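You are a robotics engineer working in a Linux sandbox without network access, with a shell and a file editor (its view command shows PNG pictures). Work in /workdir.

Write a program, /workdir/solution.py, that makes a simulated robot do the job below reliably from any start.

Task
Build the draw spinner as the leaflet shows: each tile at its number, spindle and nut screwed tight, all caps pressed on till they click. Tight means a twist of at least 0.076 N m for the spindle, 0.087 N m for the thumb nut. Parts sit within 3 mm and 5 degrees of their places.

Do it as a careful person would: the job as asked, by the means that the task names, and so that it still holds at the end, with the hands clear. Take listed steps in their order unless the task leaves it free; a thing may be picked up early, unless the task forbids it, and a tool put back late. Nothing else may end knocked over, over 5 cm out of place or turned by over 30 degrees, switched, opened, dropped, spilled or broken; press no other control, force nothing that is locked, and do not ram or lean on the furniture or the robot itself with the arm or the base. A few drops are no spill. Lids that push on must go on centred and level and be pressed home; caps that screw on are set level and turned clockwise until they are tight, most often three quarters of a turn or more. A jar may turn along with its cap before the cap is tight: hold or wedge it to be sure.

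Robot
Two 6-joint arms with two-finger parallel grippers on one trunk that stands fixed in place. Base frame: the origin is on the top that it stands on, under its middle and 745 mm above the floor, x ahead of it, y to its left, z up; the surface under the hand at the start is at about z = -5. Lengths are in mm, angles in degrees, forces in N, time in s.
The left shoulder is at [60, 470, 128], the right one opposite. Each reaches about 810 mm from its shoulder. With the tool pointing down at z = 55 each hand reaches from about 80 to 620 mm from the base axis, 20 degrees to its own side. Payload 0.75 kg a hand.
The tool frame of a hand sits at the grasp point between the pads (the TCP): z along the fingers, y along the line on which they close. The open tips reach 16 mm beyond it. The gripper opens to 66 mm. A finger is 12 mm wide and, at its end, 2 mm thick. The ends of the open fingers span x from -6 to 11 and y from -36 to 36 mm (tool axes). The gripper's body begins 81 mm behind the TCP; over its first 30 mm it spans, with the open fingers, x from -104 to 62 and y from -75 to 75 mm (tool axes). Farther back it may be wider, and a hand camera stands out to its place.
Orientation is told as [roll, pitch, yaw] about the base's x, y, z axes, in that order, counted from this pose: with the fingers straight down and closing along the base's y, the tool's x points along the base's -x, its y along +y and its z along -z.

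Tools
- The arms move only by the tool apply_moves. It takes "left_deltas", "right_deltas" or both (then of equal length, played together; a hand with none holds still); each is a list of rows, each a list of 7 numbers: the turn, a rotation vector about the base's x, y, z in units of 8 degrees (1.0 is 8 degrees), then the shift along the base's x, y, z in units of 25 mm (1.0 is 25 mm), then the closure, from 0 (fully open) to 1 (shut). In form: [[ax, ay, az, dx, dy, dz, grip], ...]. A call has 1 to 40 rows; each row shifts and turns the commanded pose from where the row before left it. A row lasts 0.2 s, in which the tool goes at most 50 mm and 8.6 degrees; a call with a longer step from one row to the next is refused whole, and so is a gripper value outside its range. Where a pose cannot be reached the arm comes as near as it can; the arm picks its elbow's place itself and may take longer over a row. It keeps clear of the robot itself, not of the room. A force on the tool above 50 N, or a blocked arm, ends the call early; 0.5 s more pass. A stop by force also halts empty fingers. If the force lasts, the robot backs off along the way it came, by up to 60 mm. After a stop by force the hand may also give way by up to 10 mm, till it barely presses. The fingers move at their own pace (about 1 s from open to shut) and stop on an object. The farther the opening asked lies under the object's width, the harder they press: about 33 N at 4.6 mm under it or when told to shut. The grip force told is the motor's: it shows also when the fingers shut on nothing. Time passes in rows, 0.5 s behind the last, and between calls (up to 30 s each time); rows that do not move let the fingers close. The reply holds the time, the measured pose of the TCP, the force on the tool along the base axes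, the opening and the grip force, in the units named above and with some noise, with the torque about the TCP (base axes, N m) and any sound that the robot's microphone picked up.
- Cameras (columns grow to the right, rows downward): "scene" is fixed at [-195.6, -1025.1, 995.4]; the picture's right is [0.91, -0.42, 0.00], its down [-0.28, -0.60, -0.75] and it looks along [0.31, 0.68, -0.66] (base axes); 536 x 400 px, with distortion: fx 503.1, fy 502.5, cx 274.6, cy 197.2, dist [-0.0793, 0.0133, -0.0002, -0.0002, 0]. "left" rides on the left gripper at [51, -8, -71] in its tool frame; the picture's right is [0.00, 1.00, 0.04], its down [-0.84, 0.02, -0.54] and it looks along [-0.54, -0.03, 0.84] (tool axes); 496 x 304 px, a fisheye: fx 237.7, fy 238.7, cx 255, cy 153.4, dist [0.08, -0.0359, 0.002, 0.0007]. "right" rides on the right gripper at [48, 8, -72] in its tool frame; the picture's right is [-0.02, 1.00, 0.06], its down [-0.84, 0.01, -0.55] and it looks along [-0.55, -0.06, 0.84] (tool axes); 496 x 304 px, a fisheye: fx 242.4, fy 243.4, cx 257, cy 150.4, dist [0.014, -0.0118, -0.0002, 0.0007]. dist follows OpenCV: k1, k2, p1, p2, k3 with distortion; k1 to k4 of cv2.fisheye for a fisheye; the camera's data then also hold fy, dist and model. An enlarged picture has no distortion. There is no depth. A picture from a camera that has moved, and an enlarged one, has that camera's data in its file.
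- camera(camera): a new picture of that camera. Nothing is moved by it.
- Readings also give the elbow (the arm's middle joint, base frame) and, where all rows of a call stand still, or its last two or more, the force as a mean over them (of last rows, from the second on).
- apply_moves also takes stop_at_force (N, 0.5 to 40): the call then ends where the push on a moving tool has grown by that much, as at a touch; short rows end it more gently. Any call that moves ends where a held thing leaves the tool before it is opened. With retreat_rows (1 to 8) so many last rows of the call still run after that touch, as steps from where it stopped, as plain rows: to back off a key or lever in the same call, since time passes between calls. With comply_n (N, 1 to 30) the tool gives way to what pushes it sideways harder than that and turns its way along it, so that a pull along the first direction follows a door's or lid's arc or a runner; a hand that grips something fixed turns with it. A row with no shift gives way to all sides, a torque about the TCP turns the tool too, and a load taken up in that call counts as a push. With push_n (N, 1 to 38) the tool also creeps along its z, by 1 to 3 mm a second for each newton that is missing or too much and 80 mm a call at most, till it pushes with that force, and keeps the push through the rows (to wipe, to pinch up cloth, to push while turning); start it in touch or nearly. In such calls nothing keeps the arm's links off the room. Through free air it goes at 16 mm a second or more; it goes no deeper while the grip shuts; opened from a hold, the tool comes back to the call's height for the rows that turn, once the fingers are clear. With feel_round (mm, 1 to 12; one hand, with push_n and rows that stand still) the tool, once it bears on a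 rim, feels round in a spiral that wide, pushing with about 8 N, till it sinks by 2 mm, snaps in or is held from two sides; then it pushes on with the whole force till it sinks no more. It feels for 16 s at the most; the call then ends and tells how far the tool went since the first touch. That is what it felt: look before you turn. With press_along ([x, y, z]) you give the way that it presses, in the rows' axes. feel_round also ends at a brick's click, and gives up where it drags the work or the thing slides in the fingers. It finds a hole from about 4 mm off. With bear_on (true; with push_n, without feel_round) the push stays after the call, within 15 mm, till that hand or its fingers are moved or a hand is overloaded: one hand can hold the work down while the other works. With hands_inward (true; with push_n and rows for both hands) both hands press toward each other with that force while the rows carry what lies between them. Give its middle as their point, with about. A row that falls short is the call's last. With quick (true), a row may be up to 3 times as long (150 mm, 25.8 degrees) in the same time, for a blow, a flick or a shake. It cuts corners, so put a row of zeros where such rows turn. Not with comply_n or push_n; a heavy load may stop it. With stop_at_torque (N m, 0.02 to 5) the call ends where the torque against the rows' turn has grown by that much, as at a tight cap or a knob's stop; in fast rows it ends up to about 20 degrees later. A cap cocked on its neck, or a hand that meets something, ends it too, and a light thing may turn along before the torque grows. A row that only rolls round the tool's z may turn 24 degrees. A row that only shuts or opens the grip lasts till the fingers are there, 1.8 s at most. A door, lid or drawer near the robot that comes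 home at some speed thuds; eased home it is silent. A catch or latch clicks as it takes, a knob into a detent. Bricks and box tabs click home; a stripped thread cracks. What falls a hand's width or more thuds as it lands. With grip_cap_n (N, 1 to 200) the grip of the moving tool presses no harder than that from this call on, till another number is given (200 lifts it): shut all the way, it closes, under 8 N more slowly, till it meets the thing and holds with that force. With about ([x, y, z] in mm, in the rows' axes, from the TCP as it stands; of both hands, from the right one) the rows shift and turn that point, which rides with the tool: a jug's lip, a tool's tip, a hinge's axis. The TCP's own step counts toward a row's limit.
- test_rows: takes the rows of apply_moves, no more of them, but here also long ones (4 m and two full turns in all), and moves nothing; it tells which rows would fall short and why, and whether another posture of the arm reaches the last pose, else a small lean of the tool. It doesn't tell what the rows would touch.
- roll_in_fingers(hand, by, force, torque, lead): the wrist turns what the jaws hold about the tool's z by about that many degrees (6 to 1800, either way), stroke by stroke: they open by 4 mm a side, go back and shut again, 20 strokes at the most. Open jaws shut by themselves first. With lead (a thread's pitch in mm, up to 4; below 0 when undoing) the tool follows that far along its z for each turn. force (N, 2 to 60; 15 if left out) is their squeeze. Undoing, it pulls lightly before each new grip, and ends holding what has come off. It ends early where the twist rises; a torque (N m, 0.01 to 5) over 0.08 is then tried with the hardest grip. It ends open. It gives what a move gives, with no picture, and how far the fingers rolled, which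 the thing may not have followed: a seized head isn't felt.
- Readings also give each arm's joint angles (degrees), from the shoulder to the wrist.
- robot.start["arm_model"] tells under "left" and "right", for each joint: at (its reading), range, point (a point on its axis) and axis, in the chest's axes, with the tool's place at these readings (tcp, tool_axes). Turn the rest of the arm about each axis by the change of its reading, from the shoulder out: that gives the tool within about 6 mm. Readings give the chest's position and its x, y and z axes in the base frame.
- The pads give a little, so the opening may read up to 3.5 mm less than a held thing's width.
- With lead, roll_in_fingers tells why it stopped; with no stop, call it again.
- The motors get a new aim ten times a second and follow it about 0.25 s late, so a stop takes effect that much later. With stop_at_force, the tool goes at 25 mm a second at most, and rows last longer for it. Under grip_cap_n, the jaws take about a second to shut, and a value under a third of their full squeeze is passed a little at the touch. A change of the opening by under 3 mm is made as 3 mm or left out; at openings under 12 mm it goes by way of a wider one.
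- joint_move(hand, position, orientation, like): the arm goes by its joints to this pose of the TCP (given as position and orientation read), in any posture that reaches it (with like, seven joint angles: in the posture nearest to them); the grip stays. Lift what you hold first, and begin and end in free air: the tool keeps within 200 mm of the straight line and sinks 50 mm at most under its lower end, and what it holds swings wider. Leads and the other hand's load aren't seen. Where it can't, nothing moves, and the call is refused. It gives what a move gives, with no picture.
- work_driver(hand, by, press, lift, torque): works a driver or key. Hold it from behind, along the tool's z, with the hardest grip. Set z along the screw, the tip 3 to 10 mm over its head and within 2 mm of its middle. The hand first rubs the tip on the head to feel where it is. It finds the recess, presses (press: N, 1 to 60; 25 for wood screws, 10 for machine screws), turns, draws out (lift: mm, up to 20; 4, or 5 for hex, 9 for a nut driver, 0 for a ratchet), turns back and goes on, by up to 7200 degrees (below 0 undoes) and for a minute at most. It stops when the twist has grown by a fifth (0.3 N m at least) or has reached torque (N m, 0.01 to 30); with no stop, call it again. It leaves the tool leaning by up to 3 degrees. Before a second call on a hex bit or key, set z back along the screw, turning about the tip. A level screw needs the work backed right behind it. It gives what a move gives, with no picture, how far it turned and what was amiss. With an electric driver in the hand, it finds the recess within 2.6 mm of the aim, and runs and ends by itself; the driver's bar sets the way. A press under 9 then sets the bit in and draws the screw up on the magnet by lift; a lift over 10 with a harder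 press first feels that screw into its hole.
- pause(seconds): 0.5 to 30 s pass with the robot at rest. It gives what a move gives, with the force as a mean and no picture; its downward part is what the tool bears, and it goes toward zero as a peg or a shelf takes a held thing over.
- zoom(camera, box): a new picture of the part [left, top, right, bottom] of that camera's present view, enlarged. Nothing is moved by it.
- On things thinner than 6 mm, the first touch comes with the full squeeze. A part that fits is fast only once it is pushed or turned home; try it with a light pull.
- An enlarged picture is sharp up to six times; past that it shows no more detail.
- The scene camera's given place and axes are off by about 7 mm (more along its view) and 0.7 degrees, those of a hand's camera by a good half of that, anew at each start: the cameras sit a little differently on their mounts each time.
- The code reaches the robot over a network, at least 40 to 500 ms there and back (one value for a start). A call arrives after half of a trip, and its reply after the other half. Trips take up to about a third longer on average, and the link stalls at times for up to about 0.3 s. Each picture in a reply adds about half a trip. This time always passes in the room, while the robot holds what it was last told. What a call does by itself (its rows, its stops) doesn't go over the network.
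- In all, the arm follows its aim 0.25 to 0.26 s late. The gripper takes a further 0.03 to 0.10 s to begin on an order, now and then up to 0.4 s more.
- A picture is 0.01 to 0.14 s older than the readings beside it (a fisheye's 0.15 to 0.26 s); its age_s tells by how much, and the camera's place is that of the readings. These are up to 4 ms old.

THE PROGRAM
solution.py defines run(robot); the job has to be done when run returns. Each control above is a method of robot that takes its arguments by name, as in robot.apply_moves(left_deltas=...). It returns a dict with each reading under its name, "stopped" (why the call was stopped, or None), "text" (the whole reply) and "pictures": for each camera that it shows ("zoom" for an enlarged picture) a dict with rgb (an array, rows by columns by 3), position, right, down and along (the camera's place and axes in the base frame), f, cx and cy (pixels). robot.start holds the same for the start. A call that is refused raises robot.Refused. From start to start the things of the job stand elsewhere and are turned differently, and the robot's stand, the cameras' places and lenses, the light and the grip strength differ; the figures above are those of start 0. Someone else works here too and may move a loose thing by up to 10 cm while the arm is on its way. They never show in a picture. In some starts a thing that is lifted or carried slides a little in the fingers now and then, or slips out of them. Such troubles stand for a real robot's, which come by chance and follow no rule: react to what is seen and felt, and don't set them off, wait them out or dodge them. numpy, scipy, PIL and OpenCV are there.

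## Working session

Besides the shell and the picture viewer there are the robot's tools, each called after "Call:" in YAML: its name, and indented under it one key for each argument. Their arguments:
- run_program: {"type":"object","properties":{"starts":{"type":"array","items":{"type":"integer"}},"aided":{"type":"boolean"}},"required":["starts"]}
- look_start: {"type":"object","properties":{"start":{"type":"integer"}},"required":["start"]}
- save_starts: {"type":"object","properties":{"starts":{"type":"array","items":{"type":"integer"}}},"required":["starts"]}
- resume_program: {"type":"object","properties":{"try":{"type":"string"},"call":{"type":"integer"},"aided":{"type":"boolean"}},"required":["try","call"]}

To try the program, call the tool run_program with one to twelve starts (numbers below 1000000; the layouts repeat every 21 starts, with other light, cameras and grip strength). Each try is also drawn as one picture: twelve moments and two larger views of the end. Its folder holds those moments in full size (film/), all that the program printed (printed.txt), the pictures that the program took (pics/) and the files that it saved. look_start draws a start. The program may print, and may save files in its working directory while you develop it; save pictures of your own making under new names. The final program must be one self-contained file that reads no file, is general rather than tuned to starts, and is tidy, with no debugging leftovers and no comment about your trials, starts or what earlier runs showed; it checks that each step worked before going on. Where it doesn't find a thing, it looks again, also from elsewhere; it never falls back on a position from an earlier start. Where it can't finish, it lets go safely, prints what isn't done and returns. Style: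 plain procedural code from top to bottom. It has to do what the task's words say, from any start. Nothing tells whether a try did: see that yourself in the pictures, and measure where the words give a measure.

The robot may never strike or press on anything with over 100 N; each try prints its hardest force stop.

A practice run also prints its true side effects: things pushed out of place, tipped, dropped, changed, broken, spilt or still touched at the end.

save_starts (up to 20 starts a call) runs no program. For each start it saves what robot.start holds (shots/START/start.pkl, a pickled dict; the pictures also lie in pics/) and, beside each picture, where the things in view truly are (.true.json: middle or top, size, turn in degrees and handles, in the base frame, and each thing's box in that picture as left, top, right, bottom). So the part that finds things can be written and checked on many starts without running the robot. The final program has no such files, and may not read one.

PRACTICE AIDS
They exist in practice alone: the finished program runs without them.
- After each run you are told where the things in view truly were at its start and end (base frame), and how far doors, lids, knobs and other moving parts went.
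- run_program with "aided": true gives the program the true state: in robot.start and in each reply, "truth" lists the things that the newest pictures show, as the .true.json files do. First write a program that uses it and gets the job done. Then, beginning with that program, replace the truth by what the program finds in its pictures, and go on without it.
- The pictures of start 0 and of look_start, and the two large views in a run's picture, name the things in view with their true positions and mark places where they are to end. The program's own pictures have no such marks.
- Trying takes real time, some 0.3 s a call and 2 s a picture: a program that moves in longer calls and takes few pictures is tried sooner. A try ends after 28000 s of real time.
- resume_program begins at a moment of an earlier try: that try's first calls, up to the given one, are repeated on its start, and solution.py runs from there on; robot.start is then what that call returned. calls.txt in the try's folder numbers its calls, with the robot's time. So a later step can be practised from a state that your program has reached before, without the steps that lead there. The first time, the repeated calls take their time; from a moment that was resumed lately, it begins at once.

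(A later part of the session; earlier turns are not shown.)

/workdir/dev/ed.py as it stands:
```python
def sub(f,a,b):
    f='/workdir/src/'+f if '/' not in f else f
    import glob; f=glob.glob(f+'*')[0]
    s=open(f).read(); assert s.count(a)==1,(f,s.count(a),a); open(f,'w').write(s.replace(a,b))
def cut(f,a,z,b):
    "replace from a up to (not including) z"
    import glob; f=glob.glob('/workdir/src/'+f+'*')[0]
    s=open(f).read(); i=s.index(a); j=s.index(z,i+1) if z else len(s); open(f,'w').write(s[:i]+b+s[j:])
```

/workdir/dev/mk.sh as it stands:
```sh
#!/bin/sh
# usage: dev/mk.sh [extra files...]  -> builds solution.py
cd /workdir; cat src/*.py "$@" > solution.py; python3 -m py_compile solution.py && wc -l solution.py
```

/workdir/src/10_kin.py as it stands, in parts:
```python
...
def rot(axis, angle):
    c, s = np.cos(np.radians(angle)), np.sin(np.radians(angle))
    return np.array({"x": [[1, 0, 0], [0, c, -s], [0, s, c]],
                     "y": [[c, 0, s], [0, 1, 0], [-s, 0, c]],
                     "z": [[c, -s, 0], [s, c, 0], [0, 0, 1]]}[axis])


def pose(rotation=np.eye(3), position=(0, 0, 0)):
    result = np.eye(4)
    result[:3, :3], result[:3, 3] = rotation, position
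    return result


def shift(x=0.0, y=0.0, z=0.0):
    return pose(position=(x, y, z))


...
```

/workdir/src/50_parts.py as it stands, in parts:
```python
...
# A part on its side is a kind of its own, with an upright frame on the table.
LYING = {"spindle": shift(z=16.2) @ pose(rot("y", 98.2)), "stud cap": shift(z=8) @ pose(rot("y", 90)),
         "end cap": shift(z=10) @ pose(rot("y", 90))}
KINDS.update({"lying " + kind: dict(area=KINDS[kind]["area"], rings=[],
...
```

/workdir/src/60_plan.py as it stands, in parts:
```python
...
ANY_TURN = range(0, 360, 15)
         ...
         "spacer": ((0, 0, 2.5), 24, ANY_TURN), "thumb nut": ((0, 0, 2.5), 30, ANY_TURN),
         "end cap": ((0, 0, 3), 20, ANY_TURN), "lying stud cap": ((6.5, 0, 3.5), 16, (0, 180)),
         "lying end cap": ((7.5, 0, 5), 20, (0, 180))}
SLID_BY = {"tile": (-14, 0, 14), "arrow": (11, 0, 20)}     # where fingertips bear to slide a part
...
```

```bash
cd /workdir && cat src/70_hold* src/80_mount* src/90_run*
```

```text
# ---------------------------------------------------------------- looking round

# Places of the left hand (x, y, yaw) from which its camera sees its half of the table.
LOOKOUTS = [(280, 430, 0), (460, 440, 0), (460, 270, 0), (330, 130, 0), (250, 260, 0),
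            (150, 260, -170), (130, 200, -40)]


def look_around(robot, hand):
    return [look(robot, hand, (side, -0.65), 0.65) for side in (-0.5, 0.5)]


def survey(robot):
    """Calibrates cameras and arms, and finds the base, the leaflet and the parts."""
    views, ahead, sightings = [], [], []
    for hand in HANDS:
        move(robot, hand, upright_tool(*tool_pose(hand)[:2, 3], 260))
        for x, y, yaw in ((330, 400, 0), (260, 330, -50), (300, 470, -90), (300, 250, 60)):
            move(robot, hand, upright_tool(x, y * SIDE[hand], 240, yaw * SIDE[hand]))
            set_aim(robot, hand)
            if calibrate_camera(robot, hand):
                break
            log('CAMERA CALIBRATION FAILED', hand)  #dev
        else:
            raise Trouble(f"the {hand} camera does not show the fingers")
    for hand, side in SIDE.items():
        for x, y, yaw in LOOKOUTS:
            move(robot, hand, upright_tool(x, y * side, 275 if x > 400 else 250, yaw * side))
            views += look_around(robot, hand)
        move(robot, hand, pose(rot("y", -55) @ DOWN, (330, 170 * side, 270)))
        ahead.append(look(robot, hand, (0, -0.6), 1.0))
        robot.note('leaflet')  #dev
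        own = sight_base(robot, hand, spot_base(views, BASE_HEIGHT))
        log('sightings', len(own))  #dev
        move(robot, hand, upright_tool(330, 450 * side, 220))
        if len(own) < 3:
            raise Trouble("the base cannot be found")
        sightings += own
    calibrate_arms(sightings)
    table["leaflet"] = find_leaflet([locate_view(view) for view in ahead])
    robot.note('cal', arms={h: {k: v for k, v in arms[h].items() if k != 'lens'} for h in HANDS}, table=table); log('BASE', six(table['base']))  #dev
    note_parts([locate_view(view) for view in views + [view for view, _ in sightings]], 0.5)


def overlooks(hand, point, distance, asides=(0,), part=None):
    """Free poses from which the hand's camera sees a point past the fingers."""
    way, points = rot("z", heading(point - arms[hand]["shoulder"])), obstacles(without=part)
    for roll, aside in itertools.product((0, 110, -110, 55, -55), asides):
        for lean in (0, 12, 24, 36):
            tool = (pose(way @ rot("y", -lean) @ rot("z", roll) @ DOWN, point)
                    @ shift(-40, aside, -distance))
            if pose_cost(hand, tool, FULL_OPENING, points, 0) < 60:
                yield tool
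                break


def lookouts(near):
    """Hands and poses to search from: round a point first, then all over the table."""
    hands = sorted(HANDS, key=lambda hand: np.linalg.norm(near - arms[hand]["shoulder"]))
    for tool in overlooks(hands[0], np.r_[near[:2], table["z"]], 210):
        yield hands[0], tool
    for roll, hand, (x, y, _) in itertools.product((0, 150), hands, LOOKOUTS):
        spot = np.array([x, y * SIDE[hand], 0])
        yaw = heading(spot - arms[hand]["shoulder"]) + roll * SIDE[hand]
        tool = raised(hand, upright_tool(*spot - 70 * rot("z", yaw)[:, 0], yaw), 200, 570)
        if pose_cost(hand, tool, FULL_OPENING, obstacles(), 0) < 200:
            yield hand, tool


def search(robot, found):
    """Looks for the missing parts until found() holds."""
    views = []
    for hand, tool in lookouts(table.get("lost", table["base"][:3, 3])):
        make_room(robot, hand)
        travel(robot, hand, tool)
        set_fingers(robot, hand, FULL_OPENING)
        views += look_around(robot, hand)
        robot.note('search'); log('search', hand, tool[:3, 3])  #dev
        note_parts(views[-6:], 0.56)
        if found():
            return
    note_parts(views, 0.42)


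def forget(part):
    """Drops a part from the known ones, because it is not where it was thought to be."""
    table["parts"] = [other for other in table["parts"] if other is not part]
    table["lost"] = (tool_pose(part["hand"]) if "hand" in part else part["pose"])[:3, 3]


def look_at_part(robot, hand, kind, frame, margin):
    return look_at(robot, hand, middle_of(kind, frame), np.linalg.norm(size_of(kind)) / 2 + margin)


def look_at_base(robot, hand, hiding):
    """A wide view in which the parts that may hide the base are left out."""
    view = look(robot, hand, (0, -0.5), 1.0)
    for part in hiding:
        frame = view["tool"] @ part["held"] if "hand" in part else part["pose"]
        view["fingers"] |= covered(view, frame, KINDS[part["kind"]]["solids"], 3)
    return view


def adopt_base(base):
    """Takes a new pose for the base and for all that is mounted on it."""
    base = levelled(base, table["base"][2, 3])
    for part in table["parts"]:
        if "step" in part:
            part["pose"] = base @ inverse(table["base"]) @ part["pose"]
    table["base"] = base


def search_base(robot, hand, part):
    """Finds the base again from high above, looking past the part that the hand may hold."""
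    opening, middle = now[hand + "_width"], table["base"][:3, 3]
    for tool in overlooks(hand, middle, 220, (0, 120, -120), part):
        travel(robot, hand, tool, part)
        set_fingers(robot, hand, 0 if part else FULL_OPENING)
        base = find_base(look_at_base(robot, hand, [part] if part else []), middle[2])
        if base is not None:
            log('BASE AGAIN', six(inverse(table['base']) @ base))  #dev
            set_fingers(robot, hand, 0 if part else opening)
            return adopt_base(base)
    raise Trouble("the base cannot be found")


# ---------------------------------------------------------------- taking and putting

def holds(part):
    return abs(now[part["hand"] + "_width"] + 1.3 - GRIPS[part["kind"]][1]) < 2.8


def check_hold(robot, part):
    """Looks how the part lies in the fingers, where it may have slid."""
    hand, kind = part["hand"], part["kind"]
    if not holds(part):
        raise Trouble(f"the {kind} slipped out")
    view = look_at_part(robot, hand, kind, tool_pose(hand) @ part["held"], 9)
    pads, before = view["tool"] @ shift(*TIPS), view["tool"] @ part["held"]
    spread = np.array([0.5, 3, 0.01 if kind in ROUND else 2, 3, 0.1, 2])
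    fits = [fit_part(view, kind, before, pads, spread / 30, (3, 2)),
            fit_part(view, kind, before, pads, spread, (10, 5, 3, 2))]
    most = 45 if kind.endswith("cap") and max(fit[1] for fit in fits) < 0.55 else 15
    tilted = [pads @ pose(rot("y", angle)) @ inverse(pads) @ before
              for angle in range(-most, most + 1, 3)]
    slides = box(np.arange(-6, 6.1, 0.6), [0], np.arange(-4, 14, 0.6)) @ pads[:3, :3].T
    fits.append(fit_part(view, kind, search_part(view, kind, tilted, slides, 0.5), pads, spread))
    frame = fits[np.argmax([max(fits[0][1], 0.38), fits[1][1] - 0.06, fits[2][1] - 0.12])][0]
    robot.note('held', kind=kind, pose=frame); log(' held', now[hand + '_width'], six(inverse(pads) @ frame @ inverse(before) @ pads), *[f[1] for f in fits])  #dev
    part["held"] = inverse(view["tool"]) @ frame


def take(robot, part, plan):
    """Looks closely at a part, shuts the fingers on it and sees how they hold it."""
    hand, kind = plan["hand"], part["kind"]
    grasp = inverse(part["pose"]) @ plan["take"]
    make_room(robot, hand)
    set_fingers(robot, hand, opening_for(kind))
    travel(robot, hand, shift(z=rise_over(kind)) @ plan["take"])
    set_aim(robot, hand)
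    view = look_at_part(robot, hand, kind, part["pose"], 18)
    frame, matched, _ = follow(view, kind, part["pose"], 8, 6)
    robot.note('close', kind=kind, pose=frame); log(' close', six(inverse(part['pose']) @ frame), matched, _)  #dev
    if matched < (0.3 if "spindle" in kind else 0.45):
        forget(part)
        raise Trouble(f"the {kind} is no longer where it was")
    part["pose"], tool = frame, frame @ grasp
    move(robot, hand, shift(z=23) @ tool, 15)
    settle(robot, hand, shift(z=18) @ tool, 1.0)
    if lower(robot, hand, tool, 6) > 4:
        raise Trouble(f"the fingers do not get down beside the {kind}")
    log(' at', (tool_pose(hand) - tool)[:3, 3])  #dev
    set_fingers(robot, hand, 0)
    part["hand"] = hand
    if not holds(part):
        raise Trouble(f"the fingers missed the {kind}")
    view = look_at_part(robot, hand, kind, frame, 9)
    pads = levelled(view["tool"] @ shift(*TIPS), frame[2, 3])
    frame = shift(*-pads[:3, 1] * apply(inverse(pads) @ frame, GRIPS[kind][0])[1]) @ frame
    poses = [turned(frame, pads[:3, 3], angle) for angle in ([0] if kind in ROUND else (-2, 0, 2))]
    frame = search_part(view, kind, poses, np.outer(np.arange(-5, 5.1, 0.5), pads[:3, 0]), 0.6)
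    frame, matched, _ = fit_part(view, kind, frame, pads,
                                 [1, 1, 0.01 if kind in ROUND else 3, 3, 0.1, 0.5])
    robot.note('shut', kind=kind, pose=frame); log(' shut', now[hand + '_width'], now[hand + '_grip_force'], six(inverse(part['pose']) @ frame), matched, _)  #dev
    part["held"] = inverse(view["tool"]) @ frame
    move(robot, hand, shift(z=25) @ tool, 10)


def let_go(robot, part, rise):
    """Opens the fingers and lifts the hand off the part."""
    hand = part.pop("hand")
    tool = tool_pose(hand)
    set_fingers(robot, hand, opening_for(part["kind"]))
    move(robot, hand, shift(z=rise) @ tool, 12)


def set_down(robot, part, place, rests_as):
    """Puts the held part on the table, where it rests as this kind."""
    hand = part["hand"]
    travel(robot, hand, shift(z=25) @ place @ inverse(part["held"]), part)
    check_hold(robot, part)
    tool = place @ inverse(part["held"])
    move(robot, hand, shift(z=12) @ tool, 15)
    lower(robot, hand, shift(z=-4) @ tool, 2.5)
    frame = tool_pose(hand) @ part["held"]
    if rests_as != part["kind"]:
        frame = frame @ LYING[rests_as]
    log(' down', rests_as, six(frame), table['z'])  #dev
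    part.update(kind=rests_as, pose=levelled(frame, table["z"]), relays=part.get("relays", 0) + 1)
    let_go(robot, part, rise_over(rests_as))


def slide(robot, part, plan):
    """Draws a part along the table under the shut fingertips."""
    hand, tool = plan["hand"], plan["take"]
    make_room(robot, hand)
    set_fingers(robot, hand, 0)
    travel(robot, hand, shift(z=25) @ tool)
    settle(robot, hand, shift(z=8) @ tool, 1.5)
    lower(robot, hand, shift(z=-2) @ tool, 2.5)
    start = tool_pose(hand)
    for step in (shift(z=-2.5 * softness(hand)), shift(*plan["way"])):
        go_on(robot, hand, step @ arms[hand]["goal"])
    part.update(pose=shift(*(tool_pose(hand) - start)[:2, 3]) @ part["pose"],
                relays=part.get("relays", 0) + 1)
    move(robot, hand, shift(z=25) @ tool_pose(hand), 10)


def come_over(robot, hand, local, part=None):
    """Goes to a pose given in the base's frame. Returns the base's pose as seen from there."""
    for _ in range(2):
        q = joints_for(hand, table["base"] @ local)
        if (q != q.clip(*LIMITS)).any():
            raise Trouble("the place is out of reach")
        travel(robot, hand, table["base"] @ local, part)
        set_aim(robot, hand)
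        if part:
            check_hold(robot, part)
        view = look_at_base(robot, hand, [p for p in table["parts"] if "step" in p or p is part])
        base, counts = fit_base(view, table["base"], (7, 4, 2), (0.3, 0.3, 0.7, 2, 2, 1))
        robot.note('base', pose=base); log(' base', six(inverse(table['base']) @ base), counts[:, :2].ravel())  #dev
        if counts[0, 0] >= 10 and (counts[:, 0] >= [0.6, 0.5] * counts[:, 1]).all():
            adopt_base(base)
            return base
        search_base(robot, hand, part)
    return table["base"]


# ---------------------------------------------------------------- mounting

# Heights of a part's underside over the base: where it is clear of its stud or the spindle, where
# its hole meets that, where it comes to rest by itself, and where it ends.
HEIGHTS = {"tile": (33, 22, 0, 0), "stud cap": (33, 22, 15.3, 14), "spindle": (90, 9, 7, 0),
           "bearing": (96, 88, 24, 24), "arrow": (96, 88, 34, 34), "spacer": (96, 88, 54, 54),
           "thumb nut": (96, 88, 72.5, 66), "end cap": (96, 88, 80, 78.5)}
HARDEST_PUSH = 44
PITCH = 1.25
STROKE = 160    # the roll to either side when screwing
TIGHT = 0.12    # the least twist, in N m beyond the joint's friction, that counts as tight


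def put_on(robot, part, target):
    """Lowers the held part over its stud or the spindle until it rests at the target."""
    hand, kind = part["hand"], part["kind"]
    clear, entry, rest, _ = HEIGHTS[kind]
    seat = inverse(table["base"]) @ target
    if kind in SCREWED:
        seat = seat @ yawed(joints_for(hand, target @ inverse(part["held"]))[5] + STROKE)

    def rests_on(base, tolerance):
        off = (tool_pose(hand) @ part["held"] - base @ seat)[:3, 3]
        log(' ON' if -4.5 < off[2] < tolerance and np.hypot(*off[:2]) < 3.5 else ' STUCK', off, now[hand + '_force'])  #dev
        return -4.5 < off[2] < tolerance and np.hypot(*off[:2]) < 3.5

    for count, aside in enumerate([(0, 0)] * 3 + [(1, 0), (-0.5, 0.9), (-0.5, -0.9)]):
        if count == 2:
            search_base(robot, hand, part)
        base = come_over(robot, hand, shift(z=clear - rest) @ seat @ inverse(part["held"]), part)
        if kind in SCREWED and (abs(part["held"][0, 2]) > 0.07 or abs(part["held"][0, 3]) > 3):
            raise Trouble(f"the {kind} sits askew in the fingers")
        tool = shift(*aside) @ base @ seat @ inverse(part["held"])
        over = shift(z=entry - rest + 3.5) @ tool
        move(robot, hand, shift(z=5) @ over, 15)
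        settle(robot, hand, over)
        log(' over', (tool_pose(hand) - over)[:3, 3], softness(hand))  #dev
        if lower(robot, hand, shift(z=max(entry - rest - 5, -1)) @ tool, 2.3) < 3:
            any(lower(robot, hand, shift(z=-1.5) @ tool, force) < 3.5 for force in (3.5, 4.5, 5.5))
        tolerance = min(entry - rest - 0.5, 3.5) + 0.2 * count
        if not rests_on(base, tolerance):
            check_hold(robot, part)
        if rests_on(base, tolerance):
            part["pose"] = table["base"] @ seat
            return
        move(robot, hand, shift(z=7) @ over, 8)
    raise Trouble(f"the {kind} does not go on")


def clicked(part):
    return any("snap" in sound or "click" in sound for sound in sounds[part["sounds"]:])


def plan_press(top):
    """The hand and pose to press on a point with shut fingers, leaning only as the reach needs."""
    options, points = [], obstacles()
    for hand, lean, roll in itertools.product(HANDS, range(0, 31, 3), (90, -90)):
        way = rot("z", heading(top - arms[hand]["shoulder"]))
        tool = (pose(way @ rot("y", -lean) @ rot("z", roll) @ DOWN, top + way[:, 0] * min(lean / 6, 1.4))
                @ shift(*-TIPS))
        cost = (pose_cost(hand, shift(z=10) @ tool, 0, points, 10) + lean ** 2 / 2
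                + joint_cost(hand, shift(z=-35) @ tool)
                + np.linalg.norm(tool_pose(hand)[:3, 3] - top) / 20)
        options.append((cost, hand, tool))
    return min(options, key=lambda option: option[0])[1:]


def touch(robot, hand, tool):
    """Sets the fingertips down at a pose, anew if they land off it."""
    for _ in range(4):
        move(robot, hand, shift(z=10) @ tool, 15)
        settle(robot, hand, shift(z=5) @ tool)
        lower(robot, hand, shift(z=-2) @ tool, 2.5)
        log(' touch', hand, 'lean', np.degrees(np.arccos(-tool[2, 2])), (tool_pose(hand) - tool)[:3, 3], softness(hand))  #dev
        if np.hypot(*(tool_pose(hand) - tool)[:2, 3]) < 1.3:
            return


def press(robot, part):
    """Presses a cap that sits on its stud with the shut fingertips, ever harder, till it clicks."""
    hand, tool = plan_press(apply(part["pose"], (0, 0, size_of(part["kind"])[2])))
    local = inverse(table["base"]) @ tool
    outward = rot("z", heading(tool[:3, 3] - arms[hand]["shoulder"]))[:, 0]
    make_room(robot, hand)
    for farther in (0.4, 1.2, -0.4, 0.4):
        set_fingers(robot, hand, 0)
        tool = shift(*farther * outward) @ come_over(robot, hand, shift(z=20) @ local) @ local
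        touch(robot, hand, tool)
        q, force = joints(hand), 12
        for _ in range(9):
            bear_down(robot, hand, q, force)
            log('  push', force, (tool_pose(hand) - tool)[:3, 3], now[hand + '_force'])  #dev
            if clicked(part) or (tool - tool_pose(hand))[2, 3] > 5:
                break
            force += np.clip(HARDEST_PUSH - np.linalg.norm(now[hand + "_force"]), -3, 6)
        log(' PRESSED' if clicked(part) else ' NO CLICK', force, (tool_pose(hand) - tool)[:3, 3], now[hand + '_force'], joints(hand) - q)  #dev
        bear_down(robot, hand, q, 0)
        move(robot, hand, shift(z=20) @ tool, 10)
        if clicked(part):
            return
    raise Trouble(f"the {part['kind']} does not click")


def stroke_start(hand, part):
    """Joint angles with the roll joint's axis on that of the part, rolled right back."""
    x, y, z = grasp_pose(part["kind"], part["pose"], 0, 0)[:3, 3]
    q = backward(hand, upright_tool(x, y, z + arms[hand]["flange"][2, 3])) - arms[hand]["offsets"]
    return np.r_[q[:5], -STROKE]


def grip_anew(robot, hand, part):
    """Opens, rolls back and shuts again."""
    arm, q = arms[hand], stroke_start(hand, part)
    set_fingers(robot, hand, opening_for(part["kind"]))
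    glide(robot, hand, np.r_[(q + arm["drift"])[:5], arm["aim"][5]], 2)
    roll_to(robot, hand, -STROKE, 23)
    off = (tool_pose(hand) - tool_pose(hand, q))[:3, 3]
    if np.hypot(*off[:2]) > 2 or abs(off[2]) > 1.5:
        settle(robot, hand, tool_pose(hand, q), 0.7)
        drive(robot, hand, [joints(hand) + arm["drift"]])
    log('  regrip', off, (tool_pose(hand) - tool_pose(hand, q))[:3, 3])  #dev
    set_fingers(robot, hand, 0)


def twist(robot, hand, friction):
    """Turns on in small steps. Returns how far the twist rose over the joint's friction."""
    most = 0
    for _ in range(12):
        roll_to(robot, hand, arms[hand]["aim"][5] + 1.5, 8)
        most = max(most, now[hand + "_torque"][2] - friction)
        log('  twist', now[hand + '_torque'][2], friction, now[hand + '_width'], joints(hand)[5])  #dev
        if most > 1.6 * TIGHT:
            break
    return most


def screw(robot, hand, part):
    """Turns a part down its thread, stroke by stroke, until it is tight.

    The earlier on its way down it stops turning, the more often it has to withstand the twist."""
    kind, frictions, withstood = part["kind"], [], 0
    clear, _, rest, end = HEIGHTS[kind] + table["base"][2, 3]
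    if "hand" not in part:
        set_fingers(robot, hand, opening_for(kind))
        local = inverse(table["base"]) @ tool_pose(hand, stroke_start(hand, part))
        base = come_over(robot, hand, shift(z=clear - rest) @ local)
        move(robot, hand, base @ shift(z=5) @ local, 12)
        part["hand"] = hand
        grip_anew(robot, hand, part)
    else:
        go_on(robot, hand, shift(z=-2 * softness(hand)) @ arms[hand]["goal"])
    for _ in range(14):
        if not holds(part):
            raise Trouble(f"the fingers lost the {kind}")
        start = joints(hand)[5]
        free = roll_to(robot, hand, STROKE, 10, stop_at_torque=TIGHT)
        part["pose"][2, 3] = max(part["pose"][2, 3] - PITCH * (joints(hand)[5] - start) / 360, end)
        log('  stroke', joints(hand)[5] - start, now[hand + '_torque'][2], now[hand + '_force'], now[hand + '_width'], (tool_pose(hand) - table['base'])[:3, 3])  #dev
        if free:
            frictions.append(now[hand + "_torque"][2])
        else:
            set_fingers(robot, hand, opening_for(kind))
            set_aim(robot, hand)
        grip_anew(robot, hand, part)
        if not free and twist(robot, hand, np.median(frictions or [0.15])) > TIGHT:
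            withstood += 1
            if withstood > (part["pose"][2, 3] - end) / 2:
                part["pose"][2, 3] = end
                return
    raise Trouble(f"the {kind} does not get tight")


def check_seat(robot, hand, part):
    """Looks whether a part sits at its place, if need be from several sides."""
    kind = part["kind"]
    for tool in [None, *overlooks(hand, middle_of(kind, part["pose"]), 70 + size_of(kind)[2])]:
        if tool is not None:
            travel(robot, hand, tool)
            set_fingers(robot, hand, FULL_OPENING)
        view = look_at_part(robot, hand, kind, part["pose"], 20)
        frame, matched, visible = follow(view, kind, part["pose"], 2.1)
        robot.note('after', kind=kind, pose=frame); log(' after', (frame - part["pose"])[:3, 3], matched, visible)  #dev
        if matched > 0.35 and visible > 0.4 and abs(frame - part["pose"])[:3, 3].max() < 3:
            return
    forget(part)
    raise Trouble(f"the {kind} is not at its place")



# ---------------------------------------------------------------- the job

STEPS = ([("tile", number) for number in NUMBERS] + [("stud cap", number) for number in NUMBERS]
         + [(kind, "") for kind in ("spindle", "bearing", "arrow", "spacer", "thumb nut", "end cap")])


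def fetch(robot, kind, number):
    """Gets a part into a hand that reaches its place. Returns the part and its pose there."""
    def loose():
        return [part for part in table["parts"] if standing(part["kind"]) == kind
                and "step" not in part and part.get("number", number) == number]

    if not loose():
        search(robot, loose)
    if not loose():
        raise Trouble(f"the {kind} cannot be found")
    clear, _, rest, _ = HEIGHTS[kind]
    seat = table["base"] @ (place_frame(number) @ shift(STUD_CIRCLE) if number else np.eye(4))
    targets = [seat @ shift(z=rest) @ yawed(angle) for angle in range(0, 360, 30 if kind == "arrow" else 360)]
    part = min(loose(), key=lambda part: plan_carry(
        part["kind"], part["pose"], targets, clear - rest, obstacles(without=part), LEANS)["cost"])
    for _ in range(5):
        plan = plan_next(part, targets, clear - rest)
        table["tried"].append(plan["take"])
        if "way" in plan:
            slide(robot, part, plan)
            continue
        take(robot, part, plan)
        if "rests_as" not in plan:
            return part, plan["target"]
        set_down(robot, part, plan["target"], plan["rests_as"])
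    raise Trouble(f"the {kind} cannot be handed on")


def mount(robot, step):
    """Does one step of the leaflet, or what is left of it."""
    kind = step[0]
    clear, _, _, end = HEIGHTS[kind]
    part = next((part for part in table["parts"] if part.get("step") == step), None)
    if part is None:
        part, target = fetch(robot, *step)
        part["sounds"] = len(sounds)
        put_on(robot, part, target)
        part.update(step=step, put_by=part["hand"])
    hand = part["put_by"]
    make_room(robot, hand)
    if kind in SCREWED:
        screw(robot, hand, part)
    if "hand" in part:
        let_go(robot, part, max(clear - end, 30))
    check_seat(robot, hand, part)
    if kind.endswith("cap"):
        press(robot, part)


def clear_hands(robot):
    """Lifts both hands off the work and puts back a loose part that one of them holds."""
    for hand in HANDS:
        part = next((part for part in table["parts"] if part.get("hand") == hand), None)
        carrying = part is not None and "step" not in part and holds(part)
        if part and not carrying:
            if "step" not in part:
                forget(part)
            del part["hand"]
            set_fingers(robot, hand, max(opening_for(part["kind"]), now[hand + "_width"] + 10))
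        move(robot, hand, raised(hand, tool_pose(hand), 130), 15)
        set_aim(robot, hand)
        if carrying:
            set_down(robot, part, part["pose"], part["kind"])


def attempt(robot, action, *arguments):
    """Runs an action. If it goes wrong, tells why, frees the hands and returns False."""
    try:
        action(robot, *arguments)
        return True
    except (Trouble, robot.Refused) as reason:
        print(f"{now['time']:.0f} s: {reason}")
        log('TROUBLE', reason, truth(robot, arguments[0]) if action is mount else '')  #dev
        if action is not clear_hands:
            any(attempt(robot, clear_hands) for _ in range(3))
        return False


def run(robot):
    set_up(robot)
    left = list(STEPS)
    if any(attempt(robot, survey) for _ in range(2)):
        while left and any(attempt(robot, mount, left[0]) for _ in range(6)):
            log('DONE', *left[0], now['time'], truth(robot, left[0]))  #dev
            left.pop(0)
            table["tried"].clear()
        for hand in HANDS:
            attempt(robot, park, hand)
    if left:
        print("Not done:", ", ".join(f"{kind} {number}".strip() for kind, number in left))
    else:
        print("The spinner is built.")
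```

```bash
cd /workdir && cat dev/rec.py dev/tail.py dev/sm.sh; ls; ls tries 2>/dev/null | tail -30
```

```text
# ---- development recorder (not part of the final program) ----
import pickle as _pk, time as _tm, os as _os
cv2.setNumThreads(1)
np.set_printoptions(precision=1,suppress=True,linewidth=200)
def six(T): return np.r_[turn_between(np.eye(4),T),T[:3,3]]
_N=[0]
def log(*a):
    with open('log.txt','a') as f: print(_N[0],*[round(float(x),2) if isinstance(x,(float,np.floating)) else x for x in a],file=f)
def restore(run,call):
    with open(f'/workdir/runs/{run}/state.pkl','rb') as f:
        while True:
            try: n,a,t=_pk.load(f)
            except EOFError: break
            for h in HANDS: arms[h].update(a[h])
            table.clear(); table.update(t)
            if n>=call: break
    _N[0]=call
class Rec:
    def __init__(s, robot):
        s._r=robot; s.start=robot.start; s.Refused=robot.Refused; s.t0=_tm.time(); s.first=True
        s.f=open('log.pkl','wb'); s.g=open('state.pkl','wb'); s._put('start',{},robot.start)
    def _put(s,name,kw,r):
        d=dict(r); d['pictures']={c:{k:v for k,v in p.items() if k!='rgb'} for c,p in r.get('pictures',{}).items()}
        _pk.dump((_N[0],name,kw,d,_tm.time()-s.t0),s.f); s.f.flush()
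    def note(s,name,**kw):
        _pk.dump((_N[0],'note:'+name,kw,{},_tm.time()-s.t0),s.f); s.f.flush()
    def keep(s):
        _pk.dump((_N[0],{h:{k:v for k,v in arms[h].items() if k!='lens' or s.first} for h in HANDS},table),s.g); s.g.flush(); s.first=False
    def __getattr__(s,name):
        fn=getattr(s._r,name)
        def call(**kw):
            s.keep(); _N[0]+=1
            r=fn(**kw); s._put(name,kw,r)
            if name not in('zoom','camera'):
                odd=[l for l in r['text'].split('\n') if l and not l.startswith(('time','left_','right_','chest','left joints allow','right joints allow'))]
                if odd: log('!',name,' | '.join(odd)[:400])
            return r
        return call
def truth(robot,step):
    T=robot.camera(camera='scene').get('truth') or []
    name=['','yellow','green team','red','blue','purple'][step[1]] if step[0]=='tile' else step[0]
    seat=table['base']@(place_frame(step[1])@shift(STUD_CIRCLE) if step[1] else np.eye(4))
    c=[(apply(inverse(seat),t['centre']).round(1).tolist(),t['yaw'],t['tilt']) for t in T if name in t['name']]
    return sorted(c,key=lambda c:np.hypot(*c[0][:2]))[:1]
_run=run
def run(robot):
    import traceback
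    robot=Rec(robot)
    try: _run(robot)
    except Exception: log(traceback.format_exc()[-1500:]); print('CRASH')
    robot.keep()
#!/bin/sh
# summary of runs: sm.sh 034
cd /workdir/runs; for d in $1_start*; do echo "== $d: $(grep -c DONE $d/log.txt) steps"; grep -E "TROUBLE|STUCK|NO CLICK|BASE AGAIN|TRAVEL COST|Error|FAILED" $d/log.txt | awk '{k=$2; if (k=="STUCK" && last=="STUCK" && $1==n+1) next; last=k; n=$1; print}' | sed 's/stopped in row.*held thing left the tool; the commanded pose is now the measured one/DROP/' | cut -c1-150; done
__pycache__
dev
pics
runs
shots
solution.py
src
start0
```

```bash
cd /workdir/dev && python3 - <<'E'
from ed import *
sub('50','''LYING = {"spindle": shift(z=16.2) @ pose(rot("y", 98.2)), "stud cap": shift(z=8) @ pose(rot("y", 90)),
         "end cap": shift(z=10) @ pose(rot("y", 90))}''','''LYING = {"spindle": shift(z=16.2) @ pose(rot("y", 98.2))}''')
sub('60','''         "end cap": ((0, 0, 3), 20, ANY_TURN), "lying stud cap": ((6.5, 0, 3.5), 16, (0, 180)),
         "lying end cap": ((7.5, 0, 5), 20, (0, 180))}''','''         "end cap": ((0, 0, 3), 20, ANY_TURN)}''')
E
cd /workdir && dev/mk.sh dev/rec.py dev/tail.py; df -h /workdir | tail -1; du -sh runs; nproc
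```

```text
1848 solution.py
/dev/vda        252G  4.3G   77G   6% /
2.8G	runs
2
```

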